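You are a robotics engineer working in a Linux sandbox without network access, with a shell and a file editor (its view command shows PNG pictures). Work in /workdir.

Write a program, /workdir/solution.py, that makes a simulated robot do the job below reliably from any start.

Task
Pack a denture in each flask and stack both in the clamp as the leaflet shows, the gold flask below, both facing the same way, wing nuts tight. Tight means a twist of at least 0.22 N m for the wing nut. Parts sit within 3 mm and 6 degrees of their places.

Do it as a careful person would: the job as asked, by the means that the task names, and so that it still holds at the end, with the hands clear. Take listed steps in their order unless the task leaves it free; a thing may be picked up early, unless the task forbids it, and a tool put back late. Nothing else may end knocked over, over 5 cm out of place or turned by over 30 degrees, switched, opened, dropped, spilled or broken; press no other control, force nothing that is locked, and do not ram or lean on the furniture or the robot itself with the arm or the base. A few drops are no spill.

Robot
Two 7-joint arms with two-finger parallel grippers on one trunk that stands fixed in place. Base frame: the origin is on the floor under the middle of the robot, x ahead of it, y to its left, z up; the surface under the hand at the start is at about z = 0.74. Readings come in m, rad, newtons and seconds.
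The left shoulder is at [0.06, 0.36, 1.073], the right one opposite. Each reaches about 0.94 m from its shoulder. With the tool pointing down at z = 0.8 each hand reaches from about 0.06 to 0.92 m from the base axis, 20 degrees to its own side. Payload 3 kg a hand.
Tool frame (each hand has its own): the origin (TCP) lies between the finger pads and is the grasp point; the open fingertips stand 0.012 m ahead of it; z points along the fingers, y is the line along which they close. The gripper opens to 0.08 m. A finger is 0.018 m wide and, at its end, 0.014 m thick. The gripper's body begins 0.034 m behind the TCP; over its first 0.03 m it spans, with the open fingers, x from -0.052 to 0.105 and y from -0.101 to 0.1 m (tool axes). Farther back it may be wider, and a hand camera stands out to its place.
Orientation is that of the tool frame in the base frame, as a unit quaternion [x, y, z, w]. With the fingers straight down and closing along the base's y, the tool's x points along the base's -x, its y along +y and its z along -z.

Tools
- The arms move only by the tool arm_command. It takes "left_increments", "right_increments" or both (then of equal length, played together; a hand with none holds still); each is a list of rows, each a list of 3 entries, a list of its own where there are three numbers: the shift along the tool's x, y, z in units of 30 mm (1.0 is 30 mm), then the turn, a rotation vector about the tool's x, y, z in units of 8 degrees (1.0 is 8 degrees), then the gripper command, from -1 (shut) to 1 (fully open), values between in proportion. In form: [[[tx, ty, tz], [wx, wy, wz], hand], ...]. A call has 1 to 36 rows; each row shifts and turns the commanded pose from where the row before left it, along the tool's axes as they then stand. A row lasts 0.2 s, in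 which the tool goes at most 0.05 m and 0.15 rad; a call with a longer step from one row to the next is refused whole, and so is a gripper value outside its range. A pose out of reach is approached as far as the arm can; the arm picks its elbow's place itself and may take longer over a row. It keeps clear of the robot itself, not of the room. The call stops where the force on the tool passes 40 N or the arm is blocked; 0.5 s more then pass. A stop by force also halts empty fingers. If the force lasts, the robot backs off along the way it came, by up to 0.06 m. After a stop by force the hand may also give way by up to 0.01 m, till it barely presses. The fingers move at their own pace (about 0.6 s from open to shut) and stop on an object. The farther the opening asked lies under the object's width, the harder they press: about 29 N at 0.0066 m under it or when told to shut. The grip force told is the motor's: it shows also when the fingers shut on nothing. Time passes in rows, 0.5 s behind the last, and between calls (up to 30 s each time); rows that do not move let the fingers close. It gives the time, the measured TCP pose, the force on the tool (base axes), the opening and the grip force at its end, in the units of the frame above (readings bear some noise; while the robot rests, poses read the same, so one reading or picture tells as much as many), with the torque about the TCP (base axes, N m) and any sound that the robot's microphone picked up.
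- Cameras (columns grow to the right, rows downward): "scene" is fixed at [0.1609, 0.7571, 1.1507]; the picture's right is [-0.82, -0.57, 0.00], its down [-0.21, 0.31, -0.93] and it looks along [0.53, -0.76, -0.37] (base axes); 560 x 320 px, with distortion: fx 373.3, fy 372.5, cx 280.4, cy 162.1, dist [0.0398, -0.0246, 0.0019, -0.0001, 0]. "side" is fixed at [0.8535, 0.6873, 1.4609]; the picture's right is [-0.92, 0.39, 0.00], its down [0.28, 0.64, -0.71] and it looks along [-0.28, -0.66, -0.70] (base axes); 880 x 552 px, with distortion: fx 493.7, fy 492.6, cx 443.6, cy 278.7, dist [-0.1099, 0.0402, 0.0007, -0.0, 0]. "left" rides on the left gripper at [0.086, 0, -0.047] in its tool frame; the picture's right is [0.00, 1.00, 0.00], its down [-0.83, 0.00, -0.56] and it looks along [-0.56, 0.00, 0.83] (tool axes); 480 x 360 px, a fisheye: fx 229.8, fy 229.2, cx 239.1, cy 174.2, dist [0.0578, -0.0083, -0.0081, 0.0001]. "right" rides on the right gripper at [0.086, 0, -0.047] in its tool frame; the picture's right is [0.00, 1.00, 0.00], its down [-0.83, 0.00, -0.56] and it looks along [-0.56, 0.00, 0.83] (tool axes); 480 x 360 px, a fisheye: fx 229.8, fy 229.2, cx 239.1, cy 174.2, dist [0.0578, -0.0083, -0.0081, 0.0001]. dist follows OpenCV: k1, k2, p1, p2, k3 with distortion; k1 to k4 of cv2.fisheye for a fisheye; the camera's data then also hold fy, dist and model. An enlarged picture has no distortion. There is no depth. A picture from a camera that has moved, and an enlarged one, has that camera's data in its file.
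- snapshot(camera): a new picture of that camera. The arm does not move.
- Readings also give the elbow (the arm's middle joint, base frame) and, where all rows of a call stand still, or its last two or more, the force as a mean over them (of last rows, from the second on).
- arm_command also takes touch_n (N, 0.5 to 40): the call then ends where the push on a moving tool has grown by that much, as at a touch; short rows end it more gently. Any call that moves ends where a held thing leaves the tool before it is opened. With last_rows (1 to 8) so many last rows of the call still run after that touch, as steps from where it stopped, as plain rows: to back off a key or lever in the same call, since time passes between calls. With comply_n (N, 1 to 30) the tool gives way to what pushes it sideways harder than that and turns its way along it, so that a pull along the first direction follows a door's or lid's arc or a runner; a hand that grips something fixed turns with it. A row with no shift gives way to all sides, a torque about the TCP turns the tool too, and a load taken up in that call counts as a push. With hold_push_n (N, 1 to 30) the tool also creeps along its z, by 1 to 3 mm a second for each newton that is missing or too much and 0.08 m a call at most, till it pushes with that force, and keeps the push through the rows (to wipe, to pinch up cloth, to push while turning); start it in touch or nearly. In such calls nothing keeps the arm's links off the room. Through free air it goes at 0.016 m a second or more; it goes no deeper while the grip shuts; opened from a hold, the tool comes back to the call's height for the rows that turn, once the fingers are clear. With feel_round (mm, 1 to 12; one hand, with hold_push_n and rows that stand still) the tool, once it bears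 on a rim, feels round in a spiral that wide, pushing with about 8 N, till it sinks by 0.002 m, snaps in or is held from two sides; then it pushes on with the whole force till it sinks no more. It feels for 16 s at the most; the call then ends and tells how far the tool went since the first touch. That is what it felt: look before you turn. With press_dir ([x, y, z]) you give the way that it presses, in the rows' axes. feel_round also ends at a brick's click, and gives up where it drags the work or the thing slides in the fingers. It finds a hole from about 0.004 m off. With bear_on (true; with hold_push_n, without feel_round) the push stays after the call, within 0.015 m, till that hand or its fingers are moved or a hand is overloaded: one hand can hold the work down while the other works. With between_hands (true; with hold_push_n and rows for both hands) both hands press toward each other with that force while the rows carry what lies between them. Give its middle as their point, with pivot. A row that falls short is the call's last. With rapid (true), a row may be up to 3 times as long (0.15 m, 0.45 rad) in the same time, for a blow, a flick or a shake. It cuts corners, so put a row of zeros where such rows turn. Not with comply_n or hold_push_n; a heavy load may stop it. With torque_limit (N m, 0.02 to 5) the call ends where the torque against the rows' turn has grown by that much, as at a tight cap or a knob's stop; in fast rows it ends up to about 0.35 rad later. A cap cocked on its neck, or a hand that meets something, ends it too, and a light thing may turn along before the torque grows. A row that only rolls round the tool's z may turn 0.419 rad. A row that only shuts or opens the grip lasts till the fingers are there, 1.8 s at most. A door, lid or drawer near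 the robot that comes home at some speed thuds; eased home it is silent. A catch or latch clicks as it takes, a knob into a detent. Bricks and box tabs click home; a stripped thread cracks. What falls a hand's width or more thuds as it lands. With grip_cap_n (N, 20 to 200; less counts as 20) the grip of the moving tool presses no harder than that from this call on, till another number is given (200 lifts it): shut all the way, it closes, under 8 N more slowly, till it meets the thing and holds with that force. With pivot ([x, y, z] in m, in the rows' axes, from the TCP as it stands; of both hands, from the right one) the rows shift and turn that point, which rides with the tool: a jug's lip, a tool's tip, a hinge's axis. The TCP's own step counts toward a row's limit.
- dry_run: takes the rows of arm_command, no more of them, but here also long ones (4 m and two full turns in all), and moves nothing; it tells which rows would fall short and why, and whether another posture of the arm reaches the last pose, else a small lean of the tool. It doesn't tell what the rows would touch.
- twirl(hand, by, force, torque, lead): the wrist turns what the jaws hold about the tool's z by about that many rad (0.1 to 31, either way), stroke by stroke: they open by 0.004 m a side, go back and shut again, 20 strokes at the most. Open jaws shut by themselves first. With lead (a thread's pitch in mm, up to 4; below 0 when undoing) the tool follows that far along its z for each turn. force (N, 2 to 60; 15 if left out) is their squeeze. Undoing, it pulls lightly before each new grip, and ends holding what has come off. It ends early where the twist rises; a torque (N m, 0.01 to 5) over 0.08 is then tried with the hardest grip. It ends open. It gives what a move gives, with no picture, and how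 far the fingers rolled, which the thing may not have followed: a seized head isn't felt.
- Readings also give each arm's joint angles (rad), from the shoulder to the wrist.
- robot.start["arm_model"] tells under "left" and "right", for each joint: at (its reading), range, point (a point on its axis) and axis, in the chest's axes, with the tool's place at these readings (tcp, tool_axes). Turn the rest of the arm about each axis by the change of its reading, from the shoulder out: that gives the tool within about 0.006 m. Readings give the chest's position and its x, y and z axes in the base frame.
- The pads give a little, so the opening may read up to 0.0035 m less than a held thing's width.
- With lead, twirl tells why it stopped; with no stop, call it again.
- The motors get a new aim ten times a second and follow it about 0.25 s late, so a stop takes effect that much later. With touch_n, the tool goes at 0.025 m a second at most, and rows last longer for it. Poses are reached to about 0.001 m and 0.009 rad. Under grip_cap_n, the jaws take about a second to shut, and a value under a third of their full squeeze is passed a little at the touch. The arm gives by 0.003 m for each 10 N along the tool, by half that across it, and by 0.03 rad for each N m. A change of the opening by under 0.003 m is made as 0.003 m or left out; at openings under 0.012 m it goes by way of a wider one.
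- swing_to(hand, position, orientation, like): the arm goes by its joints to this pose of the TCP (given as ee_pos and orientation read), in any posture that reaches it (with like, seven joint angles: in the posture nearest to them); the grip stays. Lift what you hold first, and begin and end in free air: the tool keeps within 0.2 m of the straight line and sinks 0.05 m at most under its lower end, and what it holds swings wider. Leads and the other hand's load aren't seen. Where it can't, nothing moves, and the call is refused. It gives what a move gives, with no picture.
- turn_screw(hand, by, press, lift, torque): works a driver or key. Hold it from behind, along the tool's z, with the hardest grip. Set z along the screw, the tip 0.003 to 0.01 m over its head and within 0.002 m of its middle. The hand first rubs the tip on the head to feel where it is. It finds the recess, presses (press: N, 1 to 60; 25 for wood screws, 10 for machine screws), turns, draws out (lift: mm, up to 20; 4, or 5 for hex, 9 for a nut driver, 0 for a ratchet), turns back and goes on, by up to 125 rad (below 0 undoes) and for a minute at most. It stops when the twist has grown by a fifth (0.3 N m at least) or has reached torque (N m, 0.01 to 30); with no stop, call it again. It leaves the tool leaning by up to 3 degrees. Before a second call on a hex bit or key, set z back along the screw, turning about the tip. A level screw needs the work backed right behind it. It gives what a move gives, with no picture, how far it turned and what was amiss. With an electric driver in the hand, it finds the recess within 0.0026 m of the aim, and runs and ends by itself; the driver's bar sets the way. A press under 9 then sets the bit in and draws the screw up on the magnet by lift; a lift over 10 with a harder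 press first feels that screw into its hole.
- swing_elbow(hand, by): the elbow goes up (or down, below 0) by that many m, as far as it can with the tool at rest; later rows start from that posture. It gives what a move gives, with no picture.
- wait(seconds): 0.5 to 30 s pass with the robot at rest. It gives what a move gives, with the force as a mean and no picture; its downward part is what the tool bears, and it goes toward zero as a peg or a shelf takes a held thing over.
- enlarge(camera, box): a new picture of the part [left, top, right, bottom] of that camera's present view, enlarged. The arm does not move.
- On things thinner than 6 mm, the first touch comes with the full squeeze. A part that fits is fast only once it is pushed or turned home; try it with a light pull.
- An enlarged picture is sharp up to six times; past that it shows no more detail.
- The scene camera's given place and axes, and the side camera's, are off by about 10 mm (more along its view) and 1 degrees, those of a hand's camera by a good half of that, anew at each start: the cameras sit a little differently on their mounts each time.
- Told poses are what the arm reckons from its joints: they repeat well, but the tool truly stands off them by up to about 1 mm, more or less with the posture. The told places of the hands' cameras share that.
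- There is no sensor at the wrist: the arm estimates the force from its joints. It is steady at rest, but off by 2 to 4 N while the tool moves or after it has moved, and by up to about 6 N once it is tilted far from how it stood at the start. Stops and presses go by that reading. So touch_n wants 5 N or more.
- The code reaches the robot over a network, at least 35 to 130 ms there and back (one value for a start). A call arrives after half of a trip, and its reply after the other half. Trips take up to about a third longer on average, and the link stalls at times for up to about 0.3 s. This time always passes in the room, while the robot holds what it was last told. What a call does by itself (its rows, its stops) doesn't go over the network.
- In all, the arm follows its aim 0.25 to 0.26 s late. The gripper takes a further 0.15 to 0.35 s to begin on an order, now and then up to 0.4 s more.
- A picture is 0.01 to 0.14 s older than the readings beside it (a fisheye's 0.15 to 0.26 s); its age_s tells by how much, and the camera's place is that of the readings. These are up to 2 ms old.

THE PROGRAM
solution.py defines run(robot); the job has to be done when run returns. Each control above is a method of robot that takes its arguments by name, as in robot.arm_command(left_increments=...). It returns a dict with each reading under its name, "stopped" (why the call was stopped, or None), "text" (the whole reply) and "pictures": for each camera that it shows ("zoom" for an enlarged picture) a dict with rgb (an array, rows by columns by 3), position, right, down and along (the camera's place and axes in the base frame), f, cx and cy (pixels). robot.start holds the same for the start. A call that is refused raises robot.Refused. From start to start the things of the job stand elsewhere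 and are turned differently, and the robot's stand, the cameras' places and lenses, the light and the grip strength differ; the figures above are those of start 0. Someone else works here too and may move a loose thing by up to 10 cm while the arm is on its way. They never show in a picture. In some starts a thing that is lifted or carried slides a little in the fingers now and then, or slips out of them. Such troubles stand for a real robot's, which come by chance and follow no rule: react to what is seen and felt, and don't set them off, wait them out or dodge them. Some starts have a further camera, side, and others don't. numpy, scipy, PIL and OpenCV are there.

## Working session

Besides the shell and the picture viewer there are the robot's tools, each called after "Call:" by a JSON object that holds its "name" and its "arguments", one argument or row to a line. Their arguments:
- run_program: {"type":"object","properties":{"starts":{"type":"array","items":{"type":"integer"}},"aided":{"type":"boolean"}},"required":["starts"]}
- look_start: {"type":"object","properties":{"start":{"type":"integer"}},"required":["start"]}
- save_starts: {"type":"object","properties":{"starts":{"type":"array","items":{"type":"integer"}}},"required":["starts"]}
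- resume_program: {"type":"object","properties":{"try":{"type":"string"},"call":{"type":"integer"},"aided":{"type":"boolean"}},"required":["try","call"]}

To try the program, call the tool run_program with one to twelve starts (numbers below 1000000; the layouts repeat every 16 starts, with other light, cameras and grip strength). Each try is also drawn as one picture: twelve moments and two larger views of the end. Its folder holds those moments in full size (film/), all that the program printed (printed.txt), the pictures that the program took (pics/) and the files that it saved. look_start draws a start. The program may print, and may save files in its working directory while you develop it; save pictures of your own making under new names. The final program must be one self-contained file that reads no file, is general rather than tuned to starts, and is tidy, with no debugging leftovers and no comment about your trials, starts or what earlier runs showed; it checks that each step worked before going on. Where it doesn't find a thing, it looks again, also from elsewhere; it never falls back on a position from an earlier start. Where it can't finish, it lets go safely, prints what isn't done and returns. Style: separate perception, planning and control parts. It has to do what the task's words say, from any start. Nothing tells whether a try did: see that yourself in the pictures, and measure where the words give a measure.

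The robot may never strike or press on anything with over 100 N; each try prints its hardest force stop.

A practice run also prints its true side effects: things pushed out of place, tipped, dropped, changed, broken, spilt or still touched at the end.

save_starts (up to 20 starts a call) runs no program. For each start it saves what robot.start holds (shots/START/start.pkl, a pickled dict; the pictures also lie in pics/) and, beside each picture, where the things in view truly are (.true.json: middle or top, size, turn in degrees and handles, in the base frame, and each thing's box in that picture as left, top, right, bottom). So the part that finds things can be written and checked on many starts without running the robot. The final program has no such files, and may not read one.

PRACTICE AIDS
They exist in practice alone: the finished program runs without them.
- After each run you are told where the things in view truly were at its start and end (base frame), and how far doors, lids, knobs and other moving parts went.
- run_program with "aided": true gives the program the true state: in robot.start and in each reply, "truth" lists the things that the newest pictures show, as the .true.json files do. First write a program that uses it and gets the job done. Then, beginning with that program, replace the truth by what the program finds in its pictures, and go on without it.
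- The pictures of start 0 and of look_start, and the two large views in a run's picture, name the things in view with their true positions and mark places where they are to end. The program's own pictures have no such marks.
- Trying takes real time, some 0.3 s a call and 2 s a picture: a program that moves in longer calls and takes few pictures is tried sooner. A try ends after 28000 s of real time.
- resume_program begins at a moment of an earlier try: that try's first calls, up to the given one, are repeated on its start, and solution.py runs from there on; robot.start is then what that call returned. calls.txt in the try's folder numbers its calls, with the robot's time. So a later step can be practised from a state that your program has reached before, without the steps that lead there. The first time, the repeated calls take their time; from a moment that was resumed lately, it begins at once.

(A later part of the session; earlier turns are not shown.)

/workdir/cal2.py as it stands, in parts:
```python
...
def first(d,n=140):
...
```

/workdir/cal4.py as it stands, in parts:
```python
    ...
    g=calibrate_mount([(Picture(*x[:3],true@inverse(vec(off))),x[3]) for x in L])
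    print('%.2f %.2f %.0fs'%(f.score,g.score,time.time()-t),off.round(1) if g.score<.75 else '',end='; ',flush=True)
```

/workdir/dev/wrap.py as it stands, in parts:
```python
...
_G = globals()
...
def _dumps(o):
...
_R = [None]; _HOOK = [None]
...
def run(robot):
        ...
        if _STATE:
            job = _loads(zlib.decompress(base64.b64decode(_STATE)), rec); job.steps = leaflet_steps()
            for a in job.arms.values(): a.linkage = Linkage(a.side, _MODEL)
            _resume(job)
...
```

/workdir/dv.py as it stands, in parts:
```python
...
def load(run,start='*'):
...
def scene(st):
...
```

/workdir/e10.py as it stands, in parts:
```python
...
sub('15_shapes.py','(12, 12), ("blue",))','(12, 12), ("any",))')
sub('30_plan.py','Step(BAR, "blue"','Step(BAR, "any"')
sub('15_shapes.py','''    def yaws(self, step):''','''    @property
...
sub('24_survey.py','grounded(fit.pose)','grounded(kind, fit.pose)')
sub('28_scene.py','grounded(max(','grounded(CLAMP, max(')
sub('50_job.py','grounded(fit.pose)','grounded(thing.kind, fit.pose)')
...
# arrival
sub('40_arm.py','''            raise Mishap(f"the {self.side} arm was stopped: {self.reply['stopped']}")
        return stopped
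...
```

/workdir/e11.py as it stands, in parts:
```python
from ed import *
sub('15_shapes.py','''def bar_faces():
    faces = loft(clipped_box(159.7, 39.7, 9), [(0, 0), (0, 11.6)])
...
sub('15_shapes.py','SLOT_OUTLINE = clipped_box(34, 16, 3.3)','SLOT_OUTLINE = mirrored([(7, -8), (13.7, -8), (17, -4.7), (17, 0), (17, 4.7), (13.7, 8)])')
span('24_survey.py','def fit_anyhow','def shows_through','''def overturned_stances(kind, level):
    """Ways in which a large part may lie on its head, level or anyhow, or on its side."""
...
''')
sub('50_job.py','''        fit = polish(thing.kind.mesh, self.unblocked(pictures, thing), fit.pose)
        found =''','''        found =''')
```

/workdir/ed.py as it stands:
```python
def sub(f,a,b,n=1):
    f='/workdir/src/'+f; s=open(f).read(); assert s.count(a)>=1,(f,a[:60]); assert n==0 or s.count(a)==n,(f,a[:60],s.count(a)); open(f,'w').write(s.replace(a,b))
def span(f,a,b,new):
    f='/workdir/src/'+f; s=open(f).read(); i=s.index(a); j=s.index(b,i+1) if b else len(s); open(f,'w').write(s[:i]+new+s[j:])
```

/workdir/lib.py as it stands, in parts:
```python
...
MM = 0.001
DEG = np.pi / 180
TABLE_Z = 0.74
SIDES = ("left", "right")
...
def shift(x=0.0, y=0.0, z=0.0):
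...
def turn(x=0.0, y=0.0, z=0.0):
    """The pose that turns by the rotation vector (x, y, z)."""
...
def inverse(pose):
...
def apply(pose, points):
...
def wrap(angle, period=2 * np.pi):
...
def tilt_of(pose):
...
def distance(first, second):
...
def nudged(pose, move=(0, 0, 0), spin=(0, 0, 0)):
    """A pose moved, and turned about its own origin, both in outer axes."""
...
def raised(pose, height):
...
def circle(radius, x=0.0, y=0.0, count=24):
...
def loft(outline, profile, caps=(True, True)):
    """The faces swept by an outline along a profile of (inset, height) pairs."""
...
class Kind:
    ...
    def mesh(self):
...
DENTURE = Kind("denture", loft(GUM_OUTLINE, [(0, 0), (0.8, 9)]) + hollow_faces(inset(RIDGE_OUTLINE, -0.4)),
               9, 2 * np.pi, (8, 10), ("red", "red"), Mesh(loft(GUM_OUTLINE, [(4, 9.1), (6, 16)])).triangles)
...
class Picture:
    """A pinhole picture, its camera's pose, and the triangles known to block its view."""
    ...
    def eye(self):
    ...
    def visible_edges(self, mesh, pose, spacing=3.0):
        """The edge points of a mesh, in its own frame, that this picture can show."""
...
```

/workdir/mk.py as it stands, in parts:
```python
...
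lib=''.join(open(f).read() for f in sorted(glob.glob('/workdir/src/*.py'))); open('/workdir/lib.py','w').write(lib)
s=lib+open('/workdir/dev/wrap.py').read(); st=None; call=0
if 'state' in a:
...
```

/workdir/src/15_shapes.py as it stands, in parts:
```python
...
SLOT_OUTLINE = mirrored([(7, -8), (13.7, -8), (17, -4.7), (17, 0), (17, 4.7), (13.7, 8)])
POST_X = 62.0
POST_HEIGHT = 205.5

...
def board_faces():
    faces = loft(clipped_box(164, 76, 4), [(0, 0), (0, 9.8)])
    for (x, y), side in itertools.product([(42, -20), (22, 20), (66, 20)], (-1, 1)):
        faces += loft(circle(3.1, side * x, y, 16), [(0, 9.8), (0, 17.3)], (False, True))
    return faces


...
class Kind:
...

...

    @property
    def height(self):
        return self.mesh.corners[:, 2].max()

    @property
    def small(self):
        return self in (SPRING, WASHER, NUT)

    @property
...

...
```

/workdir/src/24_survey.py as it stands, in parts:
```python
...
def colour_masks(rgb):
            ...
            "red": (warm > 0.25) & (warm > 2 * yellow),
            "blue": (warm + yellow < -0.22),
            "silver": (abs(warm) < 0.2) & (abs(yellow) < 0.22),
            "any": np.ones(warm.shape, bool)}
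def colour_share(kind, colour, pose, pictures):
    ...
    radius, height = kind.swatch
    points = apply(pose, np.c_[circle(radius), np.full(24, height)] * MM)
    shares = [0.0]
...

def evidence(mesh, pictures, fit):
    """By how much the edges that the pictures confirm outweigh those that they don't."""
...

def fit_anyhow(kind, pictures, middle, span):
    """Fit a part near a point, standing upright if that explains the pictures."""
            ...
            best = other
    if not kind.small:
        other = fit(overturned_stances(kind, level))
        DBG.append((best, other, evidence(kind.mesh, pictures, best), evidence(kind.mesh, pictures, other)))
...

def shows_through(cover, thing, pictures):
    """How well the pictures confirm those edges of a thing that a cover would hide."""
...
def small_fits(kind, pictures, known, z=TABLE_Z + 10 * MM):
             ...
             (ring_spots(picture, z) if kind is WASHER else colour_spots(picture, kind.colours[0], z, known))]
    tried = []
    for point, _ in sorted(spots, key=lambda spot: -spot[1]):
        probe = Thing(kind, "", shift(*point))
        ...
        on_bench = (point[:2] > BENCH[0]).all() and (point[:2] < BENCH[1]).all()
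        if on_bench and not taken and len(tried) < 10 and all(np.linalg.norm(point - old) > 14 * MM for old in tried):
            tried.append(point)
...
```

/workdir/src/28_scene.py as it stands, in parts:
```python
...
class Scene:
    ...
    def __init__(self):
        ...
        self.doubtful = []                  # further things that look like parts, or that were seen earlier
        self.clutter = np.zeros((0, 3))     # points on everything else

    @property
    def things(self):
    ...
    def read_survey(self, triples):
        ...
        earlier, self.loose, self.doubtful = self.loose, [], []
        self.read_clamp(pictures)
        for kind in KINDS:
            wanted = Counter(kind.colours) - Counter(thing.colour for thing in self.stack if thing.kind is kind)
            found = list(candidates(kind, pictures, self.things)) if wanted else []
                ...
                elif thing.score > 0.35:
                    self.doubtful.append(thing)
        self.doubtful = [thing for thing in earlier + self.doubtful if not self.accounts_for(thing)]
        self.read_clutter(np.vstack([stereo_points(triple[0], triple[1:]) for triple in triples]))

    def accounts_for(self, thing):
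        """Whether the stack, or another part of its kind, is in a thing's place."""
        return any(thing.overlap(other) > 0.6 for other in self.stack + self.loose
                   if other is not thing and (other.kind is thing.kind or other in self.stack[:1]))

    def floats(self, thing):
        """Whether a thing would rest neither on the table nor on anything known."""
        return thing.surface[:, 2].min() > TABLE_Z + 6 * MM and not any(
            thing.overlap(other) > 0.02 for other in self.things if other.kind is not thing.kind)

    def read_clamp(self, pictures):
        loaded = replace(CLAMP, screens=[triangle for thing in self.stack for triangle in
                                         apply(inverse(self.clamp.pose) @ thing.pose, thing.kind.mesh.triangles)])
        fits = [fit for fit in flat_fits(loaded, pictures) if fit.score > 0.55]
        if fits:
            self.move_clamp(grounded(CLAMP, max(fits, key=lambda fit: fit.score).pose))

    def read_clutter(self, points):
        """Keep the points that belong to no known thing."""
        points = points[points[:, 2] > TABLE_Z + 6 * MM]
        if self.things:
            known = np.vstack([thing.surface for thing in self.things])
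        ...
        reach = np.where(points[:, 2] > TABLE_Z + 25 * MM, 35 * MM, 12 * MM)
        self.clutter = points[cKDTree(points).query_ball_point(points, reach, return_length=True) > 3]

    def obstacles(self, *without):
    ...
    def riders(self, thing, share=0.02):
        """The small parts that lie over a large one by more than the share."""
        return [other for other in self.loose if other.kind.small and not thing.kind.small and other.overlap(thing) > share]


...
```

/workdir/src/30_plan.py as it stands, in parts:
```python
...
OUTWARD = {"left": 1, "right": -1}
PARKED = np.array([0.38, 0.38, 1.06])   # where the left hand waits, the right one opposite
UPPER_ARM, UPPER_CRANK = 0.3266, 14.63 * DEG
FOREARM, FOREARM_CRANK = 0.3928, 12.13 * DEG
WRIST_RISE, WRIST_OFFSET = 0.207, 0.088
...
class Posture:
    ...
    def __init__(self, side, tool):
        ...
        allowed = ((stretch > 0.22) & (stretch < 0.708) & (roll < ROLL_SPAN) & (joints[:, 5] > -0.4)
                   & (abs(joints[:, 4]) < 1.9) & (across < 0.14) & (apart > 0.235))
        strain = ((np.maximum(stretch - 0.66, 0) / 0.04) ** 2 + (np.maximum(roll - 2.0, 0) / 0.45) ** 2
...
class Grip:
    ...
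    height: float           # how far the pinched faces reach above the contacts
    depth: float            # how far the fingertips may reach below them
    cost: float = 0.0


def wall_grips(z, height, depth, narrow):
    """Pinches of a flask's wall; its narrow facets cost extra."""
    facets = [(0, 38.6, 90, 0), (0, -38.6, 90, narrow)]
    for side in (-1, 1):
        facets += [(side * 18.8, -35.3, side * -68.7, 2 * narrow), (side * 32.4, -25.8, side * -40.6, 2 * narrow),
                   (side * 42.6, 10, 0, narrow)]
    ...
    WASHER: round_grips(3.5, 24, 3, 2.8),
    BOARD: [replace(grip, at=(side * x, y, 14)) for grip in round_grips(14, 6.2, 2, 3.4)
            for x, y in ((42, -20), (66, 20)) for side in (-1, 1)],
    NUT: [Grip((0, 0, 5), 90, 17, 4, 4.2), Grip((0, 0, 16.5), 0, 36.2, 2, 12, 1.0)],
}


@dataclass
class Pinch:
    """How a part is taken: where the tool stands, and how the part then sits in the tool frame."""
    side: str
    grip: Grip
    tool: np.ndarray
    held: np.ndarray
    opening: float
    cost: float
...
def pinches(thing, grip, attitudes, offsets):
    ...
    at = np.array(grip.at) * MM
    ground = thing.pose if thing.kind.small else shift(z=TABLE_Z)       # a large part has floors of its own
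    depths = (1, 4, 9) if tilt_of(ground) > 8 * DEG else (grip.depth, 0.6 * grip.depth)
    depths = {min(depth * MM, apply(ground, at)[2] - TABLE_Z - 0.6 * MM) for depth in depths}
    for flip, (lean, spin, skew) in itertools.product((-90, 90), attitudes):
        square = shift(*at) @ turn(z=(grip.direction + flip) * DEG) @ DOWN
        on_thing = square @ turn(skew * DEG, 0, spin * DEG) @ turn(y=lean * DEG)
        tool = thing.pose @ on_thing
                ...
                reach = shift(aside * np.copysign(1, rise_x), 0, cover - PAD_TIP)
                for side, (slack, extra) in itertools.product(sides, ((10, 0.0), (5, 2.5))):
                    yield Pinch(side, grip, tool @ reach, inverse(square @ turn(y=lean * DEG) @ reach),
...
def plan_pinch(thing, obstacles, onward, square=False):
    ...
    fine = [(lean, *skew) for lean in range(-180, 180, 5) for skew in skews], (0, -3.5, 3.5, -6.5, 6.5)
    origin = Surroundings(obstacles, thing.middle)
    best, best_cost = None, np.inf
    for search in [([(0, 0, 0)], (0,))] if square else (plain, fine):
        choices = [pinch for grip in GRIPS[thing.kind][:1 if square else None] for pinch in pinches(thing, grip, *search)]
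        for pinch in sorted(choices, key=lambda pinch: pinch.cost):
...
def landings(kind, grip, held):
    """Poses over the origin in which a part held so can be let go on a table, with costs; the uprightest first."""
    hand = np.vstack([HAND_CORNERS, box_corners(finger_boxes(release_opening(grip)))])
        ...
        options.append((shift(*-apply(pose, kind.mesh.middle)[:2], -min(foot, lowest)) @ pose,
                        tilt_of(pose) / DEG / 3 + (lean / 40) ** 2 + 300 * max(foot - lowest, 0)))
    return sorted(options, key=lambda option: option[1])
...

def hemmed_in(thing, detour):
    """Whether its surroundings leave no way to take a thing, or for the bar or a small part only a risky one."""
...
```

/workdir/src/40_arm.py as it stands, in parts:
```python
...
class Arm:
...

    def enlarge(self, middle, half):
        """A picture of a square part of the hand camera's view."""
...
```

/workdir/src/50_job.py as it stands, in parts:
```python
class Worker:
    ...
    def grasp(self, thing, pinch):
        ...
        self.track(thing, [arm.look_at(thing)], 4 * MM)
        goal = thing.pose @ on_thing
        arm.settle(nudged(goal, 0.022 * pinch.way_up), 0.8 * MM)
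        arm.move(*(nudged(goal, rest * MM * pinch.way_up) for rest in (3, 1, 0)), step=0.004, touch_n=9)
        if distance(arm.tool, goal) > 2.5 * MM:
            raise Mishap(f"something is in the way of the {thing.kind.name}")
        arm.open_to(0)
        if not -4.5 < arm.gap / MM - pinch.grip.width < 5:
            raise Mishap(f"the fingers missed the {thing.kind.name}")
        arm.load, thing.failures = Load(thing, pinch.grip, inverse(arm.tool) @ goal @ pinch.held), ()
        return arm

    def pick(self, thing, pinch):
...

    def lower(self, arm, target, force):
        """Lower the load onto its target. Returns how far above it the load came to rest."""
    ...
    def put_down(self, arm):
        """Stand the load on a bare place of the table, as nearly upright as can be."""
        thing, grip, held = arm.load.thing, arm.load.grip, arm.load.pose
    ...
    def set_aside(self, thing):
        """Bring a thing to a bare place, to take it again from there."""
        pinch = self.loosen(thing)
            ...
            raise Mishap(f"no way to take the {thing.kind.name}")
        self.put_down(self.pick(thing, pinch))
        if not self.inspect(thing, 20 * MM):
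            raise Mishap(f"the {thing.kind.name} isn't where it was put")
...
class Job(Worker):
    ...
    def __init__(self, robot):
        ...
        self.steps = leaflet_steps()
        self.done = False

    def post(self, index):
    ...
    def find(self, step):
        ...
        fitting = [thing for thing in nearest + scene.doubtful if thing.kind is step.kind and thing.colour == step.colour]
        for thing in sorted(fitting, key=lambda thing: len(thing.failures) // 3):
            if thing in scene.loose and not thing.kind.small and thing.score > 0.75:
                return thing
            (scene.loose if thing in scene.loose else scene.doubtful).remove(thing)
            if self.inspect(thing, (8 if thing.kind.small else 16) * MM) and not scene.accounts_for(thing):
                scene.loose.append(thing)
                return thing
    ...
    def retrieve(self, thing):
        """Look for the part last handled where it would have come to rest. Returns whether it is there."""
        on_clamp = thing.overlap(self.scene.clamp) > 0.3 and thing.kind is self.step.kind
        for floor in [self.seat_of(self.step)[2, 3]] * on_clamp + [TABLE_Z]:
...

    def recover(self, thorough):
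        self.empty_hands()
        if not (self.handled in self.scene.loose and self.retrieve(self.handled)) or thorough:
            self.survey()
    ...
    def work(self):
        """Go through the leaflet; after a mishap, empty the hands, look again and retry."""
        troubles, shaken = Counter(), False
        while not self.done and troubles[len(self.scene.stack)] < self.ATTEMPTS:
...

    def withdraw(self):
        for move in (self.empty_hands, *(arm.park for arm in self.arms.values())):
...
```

```bash
cd /workdir && cat > t13.py <<'E'
from rec import *
C=[c for c in pickle.load(open('tmp/insp.pkl','rb')) if not getattr(lib,c[1]).small]
out=[]
for tag,k,mid,P in sorted(C,key=lambda c:c[1])[int(sys.argv[1])::2]:
    kind=getattr(lib,k); pics=[Picture(cv2.imdecode(p[0],1),*p[1:]) for p in P]
    f=fit_anyhow(kind,pics,mid,(.03,.03,.025)); a,b,ea,eb=lib.DBG[-1]; out.append((tag,k,P,a.pose,a.score,b.pose,b.score))
pickle.dump(out,open(f'tmp/flip{sys.argv[1]}.pkl','wb'))
E
export OMP_NUM_THREADS=1; python mk.py; (timeout 560 python t13.py 0 & timeout 560 python t13.py 1; wait)
cat > t14.py <<'E'
from rec import *
def ex(mesh,pics,pose):
    c=0;w=0
    for p in pics:
        q=polish(mesh,[p],pose).pose; ww=edge_equations(p,p.visible_edges(mesh,q),q,2)[2]; c+=np.count_nonzero(ww); w+=ww.sum()
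    return c,w
for tag,k,P,a,sa,b,sb in sorted(sum((pickle.load(open(f'tmp/flip{i}.pkl','rb')) for i in (0,1)),[]),key=lambda c:(c[1],c[0])):
    if max(sa,sb)<.45: continue
    kind=getattr(lib,k); pics=[Picture(cv2.imdecode(p[0],1),*p[1:]) for p in P]
    ca,wa=ex(kind.mesh,pics,a); cb,wb=ex(kind.mesh,pics,b)
    print(tag[1:],k[:3],'%.2f/%.0f %.2f/%.0f c%.2f w%.2f'%(sa,tilt_of(a)/DEG,sb,tilt_of(b)/DEG,cb/ca,wb/wa))
E
python t14.py
```

```text
27:12:548 BAR 0.94/0 0.94/178 c1.15 w1.12
27:12:670 BAR 0.89/0 0.85/173 c1.28 w1.21
27:12:790 BAR 0.95/0 0.95/175 c1.29 w1.28
27:12:869 BAR 0.96/0 0.96/175 c1.23 w1.33
27:15:624 BAR 0.73/0 0.68/179 c1.01 w1.01
27:15:658 BAR 0.85/10 0.74/171 c1.18 w1.16
27:7:517 BAR 0.96/0 0.89/176 c0.92 w1.06
27:7:521 BAR 0.93/0 0.87/175 c0.96 w1.02
27:7:599 BAR 0.96/0 0.88/176 c0.97 w1.00
28:32:500 BAR 0.97/0 0.90/178 c0.99 w1.03
28:33:497 BAR 0.95/0 0.89/178 c1.02 w1.04
28:37:530 BAR 0.95/0 0.88/179 c1.02 w1.04
28:40:686 BAR 0.95/0 0.87/177 c1.05 w1.10
28:41:609 BAR 0.96/0 0.89/178 c1.00 w1.03
28:41:634 BAR 0.94/0 0.86/177 c1.04 w1.10
28:43:495 BAR 0.96/0 0.89/177 c1.00 w1.05
28:44:539 BAR 0.97/0 0.90/177 c1.00 w1.02
28:44:564 BAR 0.92/0 0.84/177 c1.04 w1.07
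28:45:557 BAR 0.83/0 0.83/176 c1.04 w1.07
28:47:1016 BAR 0.96/0 0.89/178 c0.97 w1.03
25:1:107 BOT 0.90/0 0.66/168 c0.30 w0.21
27:15:107 BOT 0.89/0 0.81/174 c0.29 w0.28
28:40:128 BOT 0.89/0 0.70/178 c0.28 w0.25
28:45:120 BOT 0.89/0 0.73/174 c0.30 w0.26
25:10:412 DEN 0.92/0 0.81/173 c1.10 w1.02
25:6:238 DEN 0.86/0 0.76/171 c1.09 w0.88
25:8:225 DEN 0.91/0 0.89/170 c1.27 w1.12
27:12:214 DEN 0.89/0 0.75/172 c1.13 w0.96
27:13:216 DEN 0.86/0 0.78/173 c1.13 w1.01
27:14:425 DEN 0.93/0 0.71/174 c0.97 w0.75
28:32:385 DEN 0.88/0 0.67/175 c0.99 w0.93
28:35:198 DEN 0.93/0 0.75/175 c0.93 w0.81
28:35:215 DEN 0.83/0 0.68/171 c1.12 w0.91
28:35:237 DEN 0.91/0 0.85/166 c1.14 w1.02
28:40:347 DEN 0.89/0 0.78/170 c1.14 w0.98
28:40:576 DEN 0.89/0 0.76/170 c1.12 w1.02
28:41:212 DEN 0.88/0 0.81/173 c1.10 w1.02
28:42:444 DEN 0.93/0 0.79/172 c1.05 w0.99
28:44:230 DEN 0.92/0 0.88/171 c1.20 w1.11
28:45:252 DEN 0.90/0 0.79/174 c1.11 w1.02
28:47:219 DEN 0.58/15 0.55/147 c1.45 w1.31
28:47:336 DEN 0.92/0 0.90/173 c1.19 w1.14
28:47:875 DEN 0.89/27 0.77/164 c1.02 w0.86
25:5:143 DIS 0.89/0 0.82/175 c0.71 w0.63
25:8:421 DIS 0.91/0 0.89/174 c0.64 w0.62
25:8:437 DIS 0.89/0 0.88/176 c0.64 w0.65
27:14:150 DIS 0.95/0 0.89/175 c0.71 w0.61
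27:15:227 DIS 0.85/0 0.88/176 c0.79 w0.76
27:15:457 DIS 0.89/0 0.79/179 c0.70 w0.78
27:1:131 DIS 0.90/0 0.76/179 c0.68 w0.69
27:7:131 DIS 0.96/0 0.83/172 c0.67 w0.56
27:7:368 DIS 0.83/0 0.87/175 c1.91 w1.60
25:0:378 LID 0.85/0 0.48/176 c0.61 w0.56
25:11:470 LID 0.88/0 0.50/176 c0.67 w0.65
25:11:503 LID 0.85/0 0.48/176 c0.64 w0.63
25:2:277 LID 0.72/0 0.50/177 c0.67 w0.69
25:6:513 LID 0.78/0 0.53/166 c0.69 w0.58
27:15:361 LID 0.74/0 0.43/168 c0.55 w0.45
27:15:374 LID 0.83/0 0.51/176 c0.65 w0.65
27:7:263 LID 0.73/0 0.49/178 c0.66 w0.60
28:40:425 LID 0.80/0 0.50/176 c0.64 w0.62
28:47:490 LID 0.84/0 0.50/178 c0.66 w0.60
28:47:581 LID 0.83/0 0.51/178 c0.66 w0.60
25:2:493 MOU 0.92/0 0.67/171 c0.50 w0.42
25:3:464 MOU 0.91/19 0.75/165 c0.64 w0.47
25:3:488 MOU 0.91/0 0.73/165 c0.51 w0.46
27:1:182 MOU 0.35/0 0.52/159 c0.92 w1.07
27:1:292 MOU 0.95/0 0.75/170 c0.50 w0.43
27:1:383 MOU 0.95/0 0.72/171 c0.48 w0.43
27:6:193 MOU 0.93/0 0.77/169 c2.27 w1.93
28:44:175 MOU 0.89/0 0.65/165 c0.55 w0.45
28:45:198 MOU 0.88/0 0.68/168 c0.51 w0.44
25:1:410 TOP 0.81/17 0.87/159 c1.69 w1.96
25:1:566 TOP 0.81/18 0.87/159 c1.60 w1.91
27:15:325 TOP 0.84/0 0.55/179 c0.92 w0.75
27:6:239 TOP 0.89/0 0.58/179 c0.97 w0.81
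28:35:546 TOP 0.80/0 0.82/175 c1.47 w1.90
28:36:409 TOP 0.85/0 0.79/178 c1.51 w1.70
28:36:493 TOP 0.87/0 0.79/178 c1.47 w1.65
28:36:579 TOP 0.86/0 0.81/178 c1.51 w1.69
```

```bash
cd /workdir && export OMP_NUM_THREADS=1; cat > t14.py <<'E'
from rec import *
def mk(mesh,pics,pose):
    t=0;n=0
    for p in pics:
        q=polish(mesh,[p],pose).pose; o=p.visible_edges(mesh,q)
        inner=(abs(o[0])<.75*mesh.corners.max(0))[:,:2].all(1)
        t+=(edge_score([p],[[x[inner] for x in o]],q)-.3)*inner.sum(); n+=inner.sum()
    return '%.0f/%d'%(t,n)
for tag,k,P,a,sa,b,sb in sorted(sum((pickle.load(open(f'tmp/flip{i}.pkl','rb')) for i in (0,1)),[]),key=lambda c:(c[1],c[0])):
    if max(sa,sb)<.45 or sb<sa-.15 and k not in ('TOP','DENTURE'): continue
    kind=getattr(lib,k); pics=[Picture(cv2.imdecode(p[0],1),*p[1:]) for p in P]
    if k=='DENTURE': print('D%.2f'%colour_share(replace(DENTURE,swatch=(19,15)),'red',a,pics),end=' '); continue
    print(tag[1:],k[:3],'%.2f %.2f'%(sa,sb),mk(kind.mesh,pics,a),mk(kind.mesh,pics,b))
E
python t14.py
```

```text
27:12:548 BAR 0.94 0.94 -1/4 20/58
27:12:670 BAR 0.89 0.85 -1/4 23/69
27:12:790 BAR 0.95 0.95 -1/4 27/67
27:12:869 BAR 0.96 0.96 -0/4 32/79
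27:15:624 BAR 0.73 0.68 0/10 -22/93
27:15:658 BAR 0.85 0.74 0/0 -1/3
27:7:517 BAR 0.96 0.89 0/6 -15/80
27:7:521 BAR 0.93 0.87 -1/3 -15/66
27:7:599 BAR 0.96 0.88 0/6 -14/78
28:32:500 BAR 0.97 0.90 -0/1 -21/78
28:33:497 BAR 0.95 0.89 -0/7 -16/77
28:37:530 BAR 0.95 0.88 -0/2 -18/85
28:40:686 BAR 0.95 0.87 -0/5 -19/75
28:41:609 BAR 0.96 0.89 -0/4 -17/83
28:41:634 BAR 0.94 0.86 -0/1 -21/71
28:43:495 BAR 0.96 0.89 -0/5 -19/81
28:44:539 BAR 0.97 0.90 -0/9 -19/76
28:44:564 BAR 0.92 0.84 -0/5 -14/80
28:45:557 BAR 0.83 0.83 -1/13 -17/84
28:47:1016 BAR 0.96 0.89 -1/5 -20/74
27:15:107 BOT 0.89 0.81 381/654 39/168
D0.38 D0.46 D0.38 D0.38 D0.42 D0.42 D0.42 D0.46 D0.46 D0.42 D0.46 D0.46 D0.42 D0.33 D0.33 D0.42 D0.00 D0.38 D0.42 25:5:143 DIS 0.89 0.82 113/254 19/47
25:8:421 DIS 0.91 0.89 93/187 14/36
25:8:437 DIS 0.89 0.88 62/144 9/26
27:14:150 DIS 0.95 0.89 145/256 17/48
27:15:227 DIS 0.85 0.88 100/240 18/42
27:15:457 DIS 0.89 0.79 138/256 17/46
27:1:131 DIS 0.90 0.76 173/311 23/54
27:7:131 DIS 0.96 0.83 171/297 21/57
27:7:368 DIS 0.83 0.87 11/54 7/23
27:1:182 MOU 0.35 0.52 -12/427 5/67
25:1:410 TOP 0.81 0.87 41/148 161/310
25:1:566 TOP 0.81 0.87 39/150 155/307
27:15:325 TOP 0.84 0.55 55/144 14/363
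27:6:239 TOP 0.89 0.58 58/123 37/268
28:35:546 TOP 0.80 0.82 60/140 139/321
28:36:409 TOP 0.85 0.79 48/100 137/258
28:36:493 TOP 0.87 0.79 50/101 137/261
28:36:579 TOP 0.86 0.81 48/100 137/260
```

```bash
cd /workdir && export OMP_NUM_THREADS=1; cp -r src tmp/src_e11; cat > e12.py <<'E'
from ed import *
# perception
sub('24_survey.py','''            "blue": (warm + yellow < -0.22),
''','')
sub('24_survey.py','np.full(24, height)] * MM)','np.full(24, height * (pose[2, 2] > 0))] * MM)')
sub('24_survey.py','''    @property
    def surface(self):
        return apply(self.pose, self.kind.mesh.surface)
''','''    @property
    def overturned(self):
        return not self.kind.small and tilt_of(self.pose) > 110 * DEG

    @property
    def surface(self):
        return apply(self.pose, self.kind.mesh.surface)
''')
span('24_survey.py','def evidence(','def fit_anyhow','''def markings(mesh, pictures, fit):
    """By how much the pictures confirm, rather than deny, the edges well within a part's outline."""
    balance = 0.0
    for picture in pictures:
        pose = polish(mesh, [picture], fit.pose).pose
        outline = picture.visible_edges(mesh, pose)
        inner = (abs(outline[0]) < 0.75 * mesh.corners.max(0))[:, :2].all(1)
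        balance += (edge_score([picture], [[part[inner] for part in outline]], pose) - 0.33) * inner.sum()
    return balance


def shows_underside(kind, pictures, upright, overturned):
    """Whether the second of two fits is the true one. A denture on its teeth shows nothing but gum."""
    if overturned.score < upright.score - 0.15:
        return False
    if kind is DENTURE:
        return colour_share(replace(kind, swatch=(19, 0)), "red", overturned.pose, pictures) > 0.8
    return markings(kind.mesh, pictures, overturned) > markings(kind.mesh, pictures, upright)


''')
span('24_survey.py','''    if not kind.small:
        other = fit(overturned''','def shows_through','''    other = not kind.small and fit(overturned_stances(kind, level))
    return other if other and shows_underside(kind, pictures, best, other) else best


''')
sub('15_shapes.py','''POST_X = 62.0
''','''PEGS = [(side * x, y) for x, y in ((42, -20), (66, 20), (22, 20)) for side in (-1, 1)]
POST_X = 62.0
''')
sub('15_shapes.py','''    for (x, y), side in itertools.product([(42, -20), (22, 20), (66, 20)], (-1, 1)):
        faces += loft(circle(3.1, side * x, y, 16)''','''    for x, y in PEGS:
        faces += loft(circle(3.1, x, y, 16)''')
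sub('24_survey.py','''    tried = []
    for point, _ in sorted(spots, key=lambda spot: -spot[1]):''','''    pegs = [apply(thing.pose, (x * MM, y * MM, BOARD.level * MM + kind.height / 2))
            for thing in known if thing.kind is BOARD for x, y in PEGS]
    tried = []
    for point, strength in sorted(spots, key=lambda spot: -spot[1]) + [(peg, 0) for peg in pegs]:''')
sub('24_survey.py','''        if on_bench and not taken and len(tried) < 10 and all(np.linalg.norm(point - old) > 14 * MM for old in tried):''',
'''        fresh = all(np.linalg.norm(point - old) > 14 * MM for old in tried)
        if on_bench and fresh and not taken and (len(tried) < 10 or not strength):''')
# scene
sub('28_scene.py','''     # points on everything else
''','''     # points on everything else
        self.fixtures = None                # the clutter as first seen
''')
sub('28_scene.py','''        self.read_clamp(pictures)
        for kind''','''        self.read_clamp(pictures)
        missing = []
        for kind''')
sub('28_scene.py','''                    self.doubtful.append(thing)
        self.doubtful = [thing for thing in earlier + self.doubtful if not self.accounts_for(thing)]
        self.read_clutter(np.vstack([stereo_points(triple[0], triple[1:]) for triple in triples]))
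''','''                    self.doubtful.append(thing)
            missing += [(kind, colour) for colour in +wanted]
        points = np.vstack([stereo_points(triple[0], triple[1:]) for triple in triples])
        points = points[points[:, 2] > TABLE_Z + 6 * MM]
        self.read_clutter(points)
        self.doubtful = [thing for thing in earlier + self.doubtful if not self.accounts_for(thing)]
        self.doubtful += [Thing(kind, colour, shift(*spot - kind.mesh.middle))
                          for spot in self.stray_spots(points) for kind, colour in missing]

    def stray_spots(self, points):
        """Places where something lies that isn't known and wasn't there at first."""
        known = np.vstack([self.fixtures] + [thing.surface for thing in self.things])
        points = highest(points[cKDTree(known).query(points)[0] > 7 * MM], 3 * MM)
        points = points[cKDTree(self.fixtures[:, :2]).query(points[:, :2])[0] > 20 * MM]
        points = points[((points[:, :2] > BENCH[0]) & (points[:, :2] < BENCH[1])).all(1)]
        spots = []
        while len(points) and len(spots) < 3:
            group = points[max(cKDTree(points).query_ball_point(points, 55 * MM), key=len)]
            if len(group) < 10:
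                break
            spots.append(np.quantile(group, (0.05, 0.95), axis=0).mean(0))
            points = points[np.linalg.norm(points - spots[-1], axis=1) > 65 * MM]
        return spots
''')
sub('28_scene.py','''        return any(thing.overlap(other) > 0.6 for other in self.stack + self.loose
                   if other is not thing and (other.kind is thing.kind or other in self.stack[:1]))
''','''        return any(thing.overlap(other) > 0.6 and thing.middle[2] < other.middle[2] + 8 * MM for other in self.things
                   if other is not thing and (other.kind is thing.kind or other in self.stack[:1]))

    def on_clamp(self, thing):
        return thing.overlap(self.clamp) > 0.3
''')
sub('28_scene.py','''        """Keep the points that belong to no known thing."""
        points = points[points[:, 2] > TABLE_Z + 6 * MM]
''','''        """Keep the points that belong to no known thing, with a margin round the high ones."""
''')
sub('28_scene.py','''        self.clutter = points[cKDTree(points).query_ball_point(points, reach, return_length=True) > 3]
''','''        points = points[cKDTree(points).query_ball_point(points, reach, return_length=True) > 3]
        margin = points[points[:, 2] > TABLE_Z + 40 * MM, None] + np.c_[circle(4 * MM, count=4), np.full(4, 8 * MM)]
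        self.clutter = highest(np.vstack([points, *margin]), 3 * MM)
        if self.fixtures is None:
            self.fixtures = self.clutter
''')
sub('28_scene.py','''        return [other for other in self.loose if other.kind.small and not thing.kind.small and other.overlap(thing) > share]''',
'''        return [other for other in self.loose if other.kind.small and not thing.kind.small
                and other.pose[2, 3] > TABLE_Z + 0.1 * MM and other.overlap(thing) > share]''')
# planning
sub('30_plan.py','''    depth: float            # how far the fingertips may reach below them
    cost: float = 0.0
''','''    depth: float            # how far the fingertips may reach below them
    cost: float = 0.0
    under: bool = False     # whether the hand comes from the part's underside

    def frames(self):
        """The two poses, half a turn apart, of a tool that stands square on the contacts."""
        return [shift(*np.array(self.at) * MM) @ turn(z=(self.direction + flip) * DEG) @ (np.eye(4) if self.under else DOWN)
                for flip in (-90, 90)]
''')
sub('30_plan.py','''    BOARD: [replace(grip, at=(side * x, y, 14)) for grip in round_grips(14, 6.2, 2, 3.4)
            for x, y in ((42, -20), (66, 20)) for side in (-1, 1)],
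''','''    BOARD: [replace(grip, at=(x, y, 14)) for grip in round_grips(14, 6.2, 2, 3.4) for x, y in PEGS[:4]],
''')
sub('30_plan.py','''36.2, 2, 12, 1.0)],
}
''','''36.2, 2, 12, 1.0)],
}
UNDER_GRIPS = {kind: [replace(grip, under=True) for grip in grips] for kind, grips in {
    BOTTOM: [Grip((0, 26.7, 4), 90, 34, 4, 4)],
    TOP: [Grip((x, y, 12), direction, 15, 5, 4) for x, y, direction in ((0, 35.5, 90), (0, -34.5, 90), (-38.3, 10, 0), (38.3, 10, 0))],
    LID: [Grip((0, 0, 3.5), 90, 70, 2.5, 2.4)],
    MOULD: [Grip((0, 0, 7), 90, 68, 6, 6)],
    DENTURE: ridge_grips(4, 4, 5.4),
    DISC: round_grips(2, 40, 2, 3),
    BAR: GRIPS[BAR],
}.items()}
''')
sub('30_plan.py','''    ground = thing.pose if thing.kind.small else shift(z=TABLE_Z)       # a large part has floors of its own
''','''    ground = thing.pose if thing.kind.small else shift(z=TABLE_Z)       # a large part has floors of its own
    if grip.under:
        ground = raised(ground, thing.kind.height) @ DOWN
    slacks = [(5, 2.5)] + [(10, 0.0)] * (grip not in UNDER_GRIPS[BOTTOM])
''')
sub('30_plan.py','''    for flip, (lean, spin, skew) in itertools.product((-90, 90), attitudes):
        square = shift(*at) @ turn(z=(grip.direction + flip) * DEG) @ DOWN
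''','''    for square, (lean, spin, skew) in itertools.product(grip.frames(), attitudes):
''')
sub('30_plan.py','itertools.product(sides, ((10, 0.0), (5, 2.5)))','itertools.product(sides, slacks)')
sub('30_plan.py','''    origin = Surroundings(obstacles, thing.middle)
''','''    origin = Surroundings(obstacles, thing.middle)
    grips = (UNDER_GRIPS if thing.overturned else GRIPS)[thing.kind][:1 if square else None]
''')
sub('30_plan.py','for grip in GRIPS[thing.kind][:1 if square else None] for pinch','for grip in grips for pinch')
sub('30_plan.py','with costs; the uprightest first','with costs; the flattest first')
sub('30_plan.py','tilt_of(pose) / DEG / 3 + (lean','abs(tilt_of(pose) / DEG - 180 * grip.under) / 3 + (lean')
sub('30_plan.py','''PARKED = np.array([0.38, 0.38, 1.06])   # where the left hand waits, the right one opposite
''','''PARKED = np.array([0.38, 0.38, 1.06])   # where the left hand waits, the right one opposite
MEETING = shift(0.44, 0, 1.12)          # where a part passes from hand to hand
''')
sub('30_plan.py','''def hemmed_in(''','''def plan_handover(side, kind, grip, held):
    """How the other hand can take a part that is held by its underside: the pose of the giving tool, and the pinch."""
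    other = SIDES[side == SIDES[0]]
    giving = finger_boxes(release_opening(grip))
    takes = []
    for take in GRIPS[kind]:
        opening = (take.width + 14) * MM
        for frame in take.frames():
            frame = frame @ shift(z=take.depth * MM - PAD_TIP)
            room = min(box_clearance(giving, apply(held @ frame, box_corners(finger_boxes(gap))).T)
                       for gap in (take.width * MM, opening))
            if room > 3 * MM:
                takes.append(Pinch(other, take, frame, inverse(frame), opening, take.cost + 5 * max(1 - room / 0.03, 0)))
    best, best_cost = None, np.inf
    for roll in np.arange(0, 360, 20) * DEG:
        pose = MEETING @ turn(x=OUTWARD[side] * np.pi / 2) @ turn(z=roll) @ shift(*-kind.mesh.middle)
        offer = Posture(side, pose @ inverse(held))
        for take in takes if offer.reachable else ():
            posture = Posture(other, pose @ take.tool)
            cost = take.cost + sum(arm.strain + abs(arm.joints[6] - ROLL_MIDDLE) / 2 for arm in (offer, posture))
            if posture.reachable and cost < best_cost:
                best, best_cost = (pose @ inverse(held), replace(take, tool=pose @ take.tool, cost=cost)), cost
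    return best


def hemmed_in(''')
# job
sub('50_job.py','''        goal = thing.pose @ on_thing
        arm.settle(nudged(goal, 0.022 * pinch.way_up), 0.8 * MM)
        arm.move(*(nudged(goal, rest * MM * pinch.way_up) for rest in (3, 1, 0)), step=0.004, touch_n=9)
        if distance(arm.tool, goal) > 2.5 * MM:
            raise Mishap(f"something is in the way of the {thing.kind.name}")
        arm.open_to(0)
        if not -4.5 < arm.gap / MM - pinch.grip.width < 5:
            raise Mishap(f"the fingers missed the {thing.kind.name}")
        arm.load, thing.failures = Load(thing, pinch.grip, inverse(arm.tool) @ goal @ pinch.held), ()
        return arm
''','''        arm.close_on(thing, replace(pinch, tool=thing.pose @ on_thing), pinch.way_up)
        thing.failures = ()
        return arm
''')
sub('40_arm.py','''    def enlarge(self''','''    def close_on(self, thing, pinch, way):
        """Come the last bit from the given direction and shut the fingers on a thing."""
        self.settle(nudged(pinch.tool, 0.022 * way), 0.8 * MM)
        self.move(*(nudged(pinch.tool, rest * MM * way) for rest in (3, 1, 0)), step=0.004, touch_n=9)
        if distance(self.tool, pinch.tool) > 2.5 * MM:
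            raise Mishap(f"something is in the way of the {thing.kind.name}")
        self.open_to(0)
        if not -4.5 < self.gap / MM - pinch.grip.width < 5:
            raise Mishap(f"the fingers missed the {thing.kind.name}")
        self.load = Load(thing, pinch.grip, inverse(self.tool) @ pinch.tool @ pinch.held)

    def enlarge(self''')
sub('50_job.py','''    def lower(self''','''    def turn_over(self, giver):
        """Pass a part that is held by its underside to the other hand, and return that arm."""
        load = giver.load
        plan = plan_handover(giver.side, load.thing.kind, load.grip, load.pose)
        if plan is None:
            raise Mishap(f"no way to turn the {load.thing.kind.name} over")
        offer, pinch = plan
        taker = self.arms[pinch.side]
        taker.opening = pinch.opening
        giver.travel(offer)
        self.check_load(giver)
        pinch.tool = load.thing.pose @ inverse(pinch.held)
        spare, opening = taker, pinch.opening
        try:
            taker.travel(pinch.tool @ shift(z=-0.12), pinch.tool)
            taker.creep(pinch.tool @ shift(z=-0.03))
            taker.close_on(load.thing, pinch, -pinch.tool[:3, 2])
            spare, opening = giver, release_opening(load.grip)
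        finally:
            spare.open_to(opening)
            spare.move(spare.tool @ shift(z=-0.14), step=0.01)
            spare.park()
        self.check_load(taker)
        return taker

    def lower(self''')
sub('50_job.py','''        self.put_down(self.pick(thing, pinch))
''','''        arm = self.pick(thing, pinch)
        self.put_down(self.turn_over(arm) if pinch.grip.under else arm)
''')
sub('50_job.py','Bring a thing to a bare place, to take it again from there.','Stand a thing on a bare place, the right way up, to take it again from there.')
sub('50_job.py','as nearly upright as can be','as nearly level as can be')
sub('50_job.py','''        for thing in sorted(fitting, key=lambda thing: len(thing.failures) // 3):
            if thing in scene.loose and not thing.kind.small and thing.score > 0.75:
                return thing
            (scene.loose if thing in scene.loose else scene.doubtful).remove(thing)
            if self.inspect(thing, (8 if thing.kind.small else 16) * MM) and not scene.accounts_for(thing):
''','''        for thing in sorted(fitting, key=lambda thing: (len(thing.failures) // 3, not scene.on_clamp(thing))):
            if thing in scene.loose and not thing.kind.small and thing.score > 0.75 and self.surveys == 1:
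                return thing
            (scene.loose if thing in scene.loose else scene.doubtful).remove(thing)
            span = 30 if not thing.score else 8 if thing.kind.small else 16
            if self.inspect(thing, span * MM) and thing.score > 0.64 - 0.05 * self.setbacks and not scene.accounts_for(thing):
''')
sub('50_job.py','thing.overlap(self.scene.clamp) > 0.3 and','self.scene.on_clamp(thing) and')
sub('50_job.py','''        self.done = False
''','''        self.setbacks = 0           # mishaps in the present step
        self.done = False
''')
span('50_job.py','''        troubles, shaken = Counter''','    def withdraw','''        while not self.done and self.setbacks < self.ATTEMPTS:
            try:
                if self.setbacks and self.surveys:
                    self.recover()
                self.advance()
                self.setbacks = 0
            except (Mishap, self.robot.Refused) as mishap:
                print(f"Trouble: {mishap}.")
                self.setbacks += 1

''')
sub('50_job.py','def recover(self, thorough):','def recover(self):')
sub('50_job.py','or thorough:','or self.setbacks > 1:')
E
python e12.py
python - <<'E'
s=open('dev/wrap.py').read()
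s=s.replace("job.steps = leaflet_steps()\n","job.steps = leaflet_steps(); job.setbacks = 0; vars(job.scene).setdefault('fixtures', job.scene.clutter)\n")
open('dev/wrap.py','w').write(s)
E
python mk.py; cat > t15.py <<'E'
from rec import *
for kind in UNDER_GRIPS:
  for side,y in (('left',.2),('right',-.2)):
    th=Thing(kind,'',shift(.55,y,TABLE_Z+kind.height)@turn(z=.7)@DOWN)
    p=plan_detour(th,np.zeros((0,3))); t=time.time(); h=p and plan_handover(p.side,kind,p.grip,p.held)
    print(kind.name,p and (p.side,p.grip.at,round(p.cost,1)),h and (h[1].grip.at,h[1].grip.direction,round(h[1].cost,1),Posture(p.side,h[0]).joints.round(1),Posture(h[1].side,h[1].tool).joints.round(1)),'%.1fs'%(time.time()-t))
E
python t15.py; ls runs/028_start36/state_04* runs/028_start35/state_04*
```

```text
flask bottom ('left', (0, 26.7, 4), np.float64(3.4)) ((0, -38.6, 23), 90, np.float64(10.9), array([ 0.4, -0.1, -0. ,  2.6,  1.9,  1.3, -0.9]), array([ 0.4, -0.3, -0. ,  2.5,  1.9,  1.2, -0.7])) 0.0s
flask bottom ('right', (0, 26.7, 4), np.float64(3.4)) ((0, 38.6, 23), 90, np.float64(10.6), array([ 0.4, -0.2, -0. ,  2.5,  1.9,  1.3, -0.8]), array([ 0.4, -0.3, -0. ,  2.5,  1.9,  1.2, -0.7])) 0.1s
flask top ('left', (0, 35.5, 12), np.float64(0.9)) ((0, -38.6, 32.5), 90, np.float64(9.9), array([ 0.4, -0.1, -0. ,  2.6,  1.9,  1.3, -0.9]), array([ 0.4, -0.3, -0. ,  2.5,  1.8,  1.3, -0.7])) 0.0s
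flask top ('right', (0, 35.5, 12), np.float64(0.9)) ((0, 38.6, 32.5), 90, np.float64(9.5), array([ 0.4, -0.3, -0. ,  2.5,  1.9,  1.2, -0.7]), array([ 0.4, -0.3, -0. ,  2.5,  1.8,  1.3, -0.7])) 0.0s
flask lid ('left', (0, 0, 3.5), np.float64(1.0)) ((0, 0, 15.5), 0, np.float64(8.0), array([ 0.4, -0.2, -0. ,  2.5,  1.9,  1.3, -0.1]), array([ 0.4, -0.2, -0. ,  2.6,  1.9,  1.3, -1.7])) 0.0s
flask lid ('right', (0, 0, 3.5), np.float64(1.0)) ((0, 0, 15.5), 0, np.float64(8.0), array([ 0.4, -0.2, -0. ,  2.5,  1.9,  1.3, -0.1]), array([ 0.4, -0.2, -0. ,  2.6,  1.9,  1.3, -1.7])) 0.0s
plaster mould ('left', (0, 0, 7), np.float64(0.8)) ((0, 8, 23.5), 0, np.float64(9.1), array([ 0.4, -0.2, -0. ,  2.5,  1.9,  1.3, -2.2]), array([ 0.4, -0.2, -0. ,  2.5,  1.9,  1.3, -0.7])) 0.0s
plaster mould ('right', (0, 0, 7), np.float64(0.8)) ((0, 8, 23.5), 0, np.float64(9.0), array([ 0.4, -0.2, -0. ,  2.5,  1.9,  1.3, -0.1]), array([ 0.4, -0.2, -0. ,  2.5,  1.9,  1.3, -1.7])) 0.0s
denture ('left', (0, 1, 4), np.float64(1.7)) ((0, 8, 5.5), 0, np.float64(9.3), array([ 0.4, -0.2, -0. ,  2.5,  1.9,  1.3, -2.2]), array([ 0.4, -0.2, -0. ,  2.5,  1.9,  1.3, -0.7])) 0.0s
denture ('right', (0, 1, 4), np.float64(1.7)) ((0, 8, 5.5), 0, np.float64(9.3), array([ 0.4, -0.2, -0. ,  2.5,  1.9,  1.3, -0.1]), array([ 0.4, -0.2, -0. ,  2.5,  1.9,  1.3, -1.7])) 0.0s
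knock-out disc ('left', (0, 0, 2), np.float64(1.1)) ((0, 0, 9), 0, np.float64(10.0), array([ 0.4, -0.2, -0. ,  2.5,  1.9,  1.3, -0.1]), array([ 0.4, -0.2, -0. ,  2.5,  1.9,  1.3, -1.7])) 0.0s
knock-out disc ('right', (0, 0, 2), np.float64(1.1)) ((0, 0, 9), 0, np.float64(10.0), array([ 0.4, -0.2, -0. ,  2.5,  1.9,  1.3, -0.1]), array([ 0.4, -0.2, -0. ,  2.5,  1.9,  1.3, -1.7])) 0.0s
pressure bar ('left', (0, 0, 6), np.float64(1.7)) ((-45, 0, 6), 90, np.float64(13.5), array([ 0.4, -0.2, -0. ,  2.5,  1.9,  1.3, -0.8]), array([ 0.4, -0.1, -0. ,  2.4,  1.8,  1.3, -0.8])) 0.0s
pressure bar ('right', (0, 0, 6), np.float64(1.7)) ((-45, 0, 6), 90, np.float64(13.5), array([ 0.4, -0.2, -0. ,  2.5,  1.9,  1.3, -0.8]), array([ 0.4, -0.1, -0. ,  2.4,  1.8,  1.3, -0.8])) 0.0s
runs/028_start35/state_04_268.pkl
runs/028_start35/state_04_360.pkl
runs/028_start35/state_04_446.pkl
runs/028_start35/state_04_533.pkl
runs/028_start35/state_04_619.pkl
runs/028_start35/state_04_706.pkl
runs/028_start35/state_04_792.pkl
runs/028_start35/state_04_879.pkl
runs/028_start36/state_04_306.pkl
runs/028_start36/state_04_398.pkl
runs/028_start36/state_04_482.pkl
runs/028_start36/state_04_566.pkl
runs/028_start36/state_04_653.pkl
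runs/028_start36/state_04_735.pkl
runs/028_start36/state_04_817.pkl
runs/028_start36/state_04_907.pkl
```

```bash
cd /workdir && export OMP_NUM_THREADS=1; cat > t16.py <<'E'
from rec import *
M=eval(open('dev/wrap.py').read().split('_MODEL = ')[1])
L=Linkage('right',M)
for x,z in ((.44,1.12),(.44,1.2),(.5,1.15),(.5,1.2),(.55,1.15),(.55,1.2)):
    tool=shift(x,-.015,z)@turn(x=np.pi/2)@turn(z=np.pi/2)@DOWN
    o=[]
    for roll in (-1,0,1):
        best=min((tool@turn(z=r) for r in np.arange(0,6.28,.1)),key=lambda t:abs(Posture('right',t).joints[6]-ROLL_MIDDLE-roll))
        park=shift(*PARKED*(1,-1,1))@DOWN; j0=L.joints_for(park,park); st=best@shift(z=-.12); j1=L.joints_for(st,best)
        o.append('%.3f'%max(apply(p,np.vstack([HAND_CORNERS,box_corners(finger_boxes(.06))]))[:,1].max() for p in L.way(j0,j1)))
    print(x,z,Posture('right',best).joints.round(2),j1.round(2),o)
E
python t16.py
```

```text
0.44 1.12 [ 0.41 -0.19  0.    2.55  1.87  1.29  0.2 ] [ 0.25 -0.29 -0.18  2.65  1.59  1.48  0.23] ['-0.130', '-0.127', '-0.127']
0.44 1.2 [ 0.42 -0.33  0.    2.5   1.82  1.23  0.19] [ 0.28 -0.44 -0.19  2.59  1.56  1.44  0.24] ['-0.130', '-0.127', '-0.127']
0.5 1.15 [ 0.35 -0.09  0.    2.37  1.81  1.3   0.19] [ 0.21 -0.16 -0.16  2.45  1.59  1.51  0.21] ['-0.131', '-0.128', '-0.128']
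0.5 1.2 [ 0.36 -0.17  0.    2.33  1.78  1.28  0.2 ] [ 0.23 -0.24 -0.16  2.41  1.58  1.49  0.23] ['-0.131', '-0.131', '-0.128']
0.55 1.15 [0.32 0.04 0.   2.21 1.77 1.33 0.22] [ 0.18 -0.02 -0.14  2.29  1.6   1.54  0.23] ['-0.131', '-0.128', '-0.128']
0.55 1.2 [ 0.32 -0.03  0.    2.18  1.75  1.31  0.23] [ 0.19 -0.09 -0.14  2.26  1.59  1.52  0.24] ['-0.131', '0.006', '-0.128']
```

```bash
cd /workdir && python - <<'E'
from ed import *
sub('30_plan.py','MEETING = shift(0.44, 0, 1.12) ','MEETING = shift(0.5, 0, 1.12)  ')
sub('30_plan.py','(abs(joints[:, 4]) < 1.9)','(abs(joints[:, 4]) < 2.0)')
E
cat > dev/flip.py <<'E'
def _run(robot):
    job = Job(robot)
    for side in SIDES: job.call_arm(side).calibrate()
    job.survey()
    kinds = [TOP, MOULD, DENTURE, LID, DISC, BOTTOM, BAR]
    k0 = int(round(robot.start['left_ee_pos'][0] * 1e4)) % 7
    for kind in (kinds + kinds)[k0:k0 + 4]:
        thing = min((t for t in job.scene.loose if t.kind is kind), key=lambda t: t.middle[0])
        print('FLIP', kind.name, _R[0].n)
        open('state_00_%d.pkl' % _R[0].n, 'wb').write(_dumps(job))
        try:
            arm = job.pick(thing, job.loosen(thing))
            keep = GRIPS[kind]; GRIPS[kind] = UNDER_GRIPS[kind] if kind is not BOTTOM else [replace(UNDER_GRIPS[kind][0])]
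            ph = plan_handover
            def ph_(*a):
                r = ph(*a)
                if r: r[1].opening = min(r[1].opening, .039 if kind is BOTTOM else .08)
                return r
            _G['plan_handover'] = ph_
            try: arm = job.turn_over(arm)
            finally: GRIPS[kind] = keep; _G['plan_handover'] = ph
            job.put_down(arm)
            print('RESULT down', kind.name, job.inspect(thing, 20 * MM), '%.2f' % thing.score, round(tilt_of(thing.pose) / DEG), _R[0].n)
            open('state_01_%d.pkl' % _R[0].n, 'wb').write(_dumps(job))
            job.set_aside(thing)
            print('RESULT back', kind.name, '%.2f' % thing.score, round(tilt_of(thing.pose) / DEG), _R[0].n)
        except (Mishap, robot.Refused) as e:
            print('RESULT fail', kind.name, e, _R[0].n)
            with suppress(Mishap, robot.Refused): job.recover()
    job.withdraw()
E
python mk.py extra=dev/flip.py
```

```text
(no output)
```

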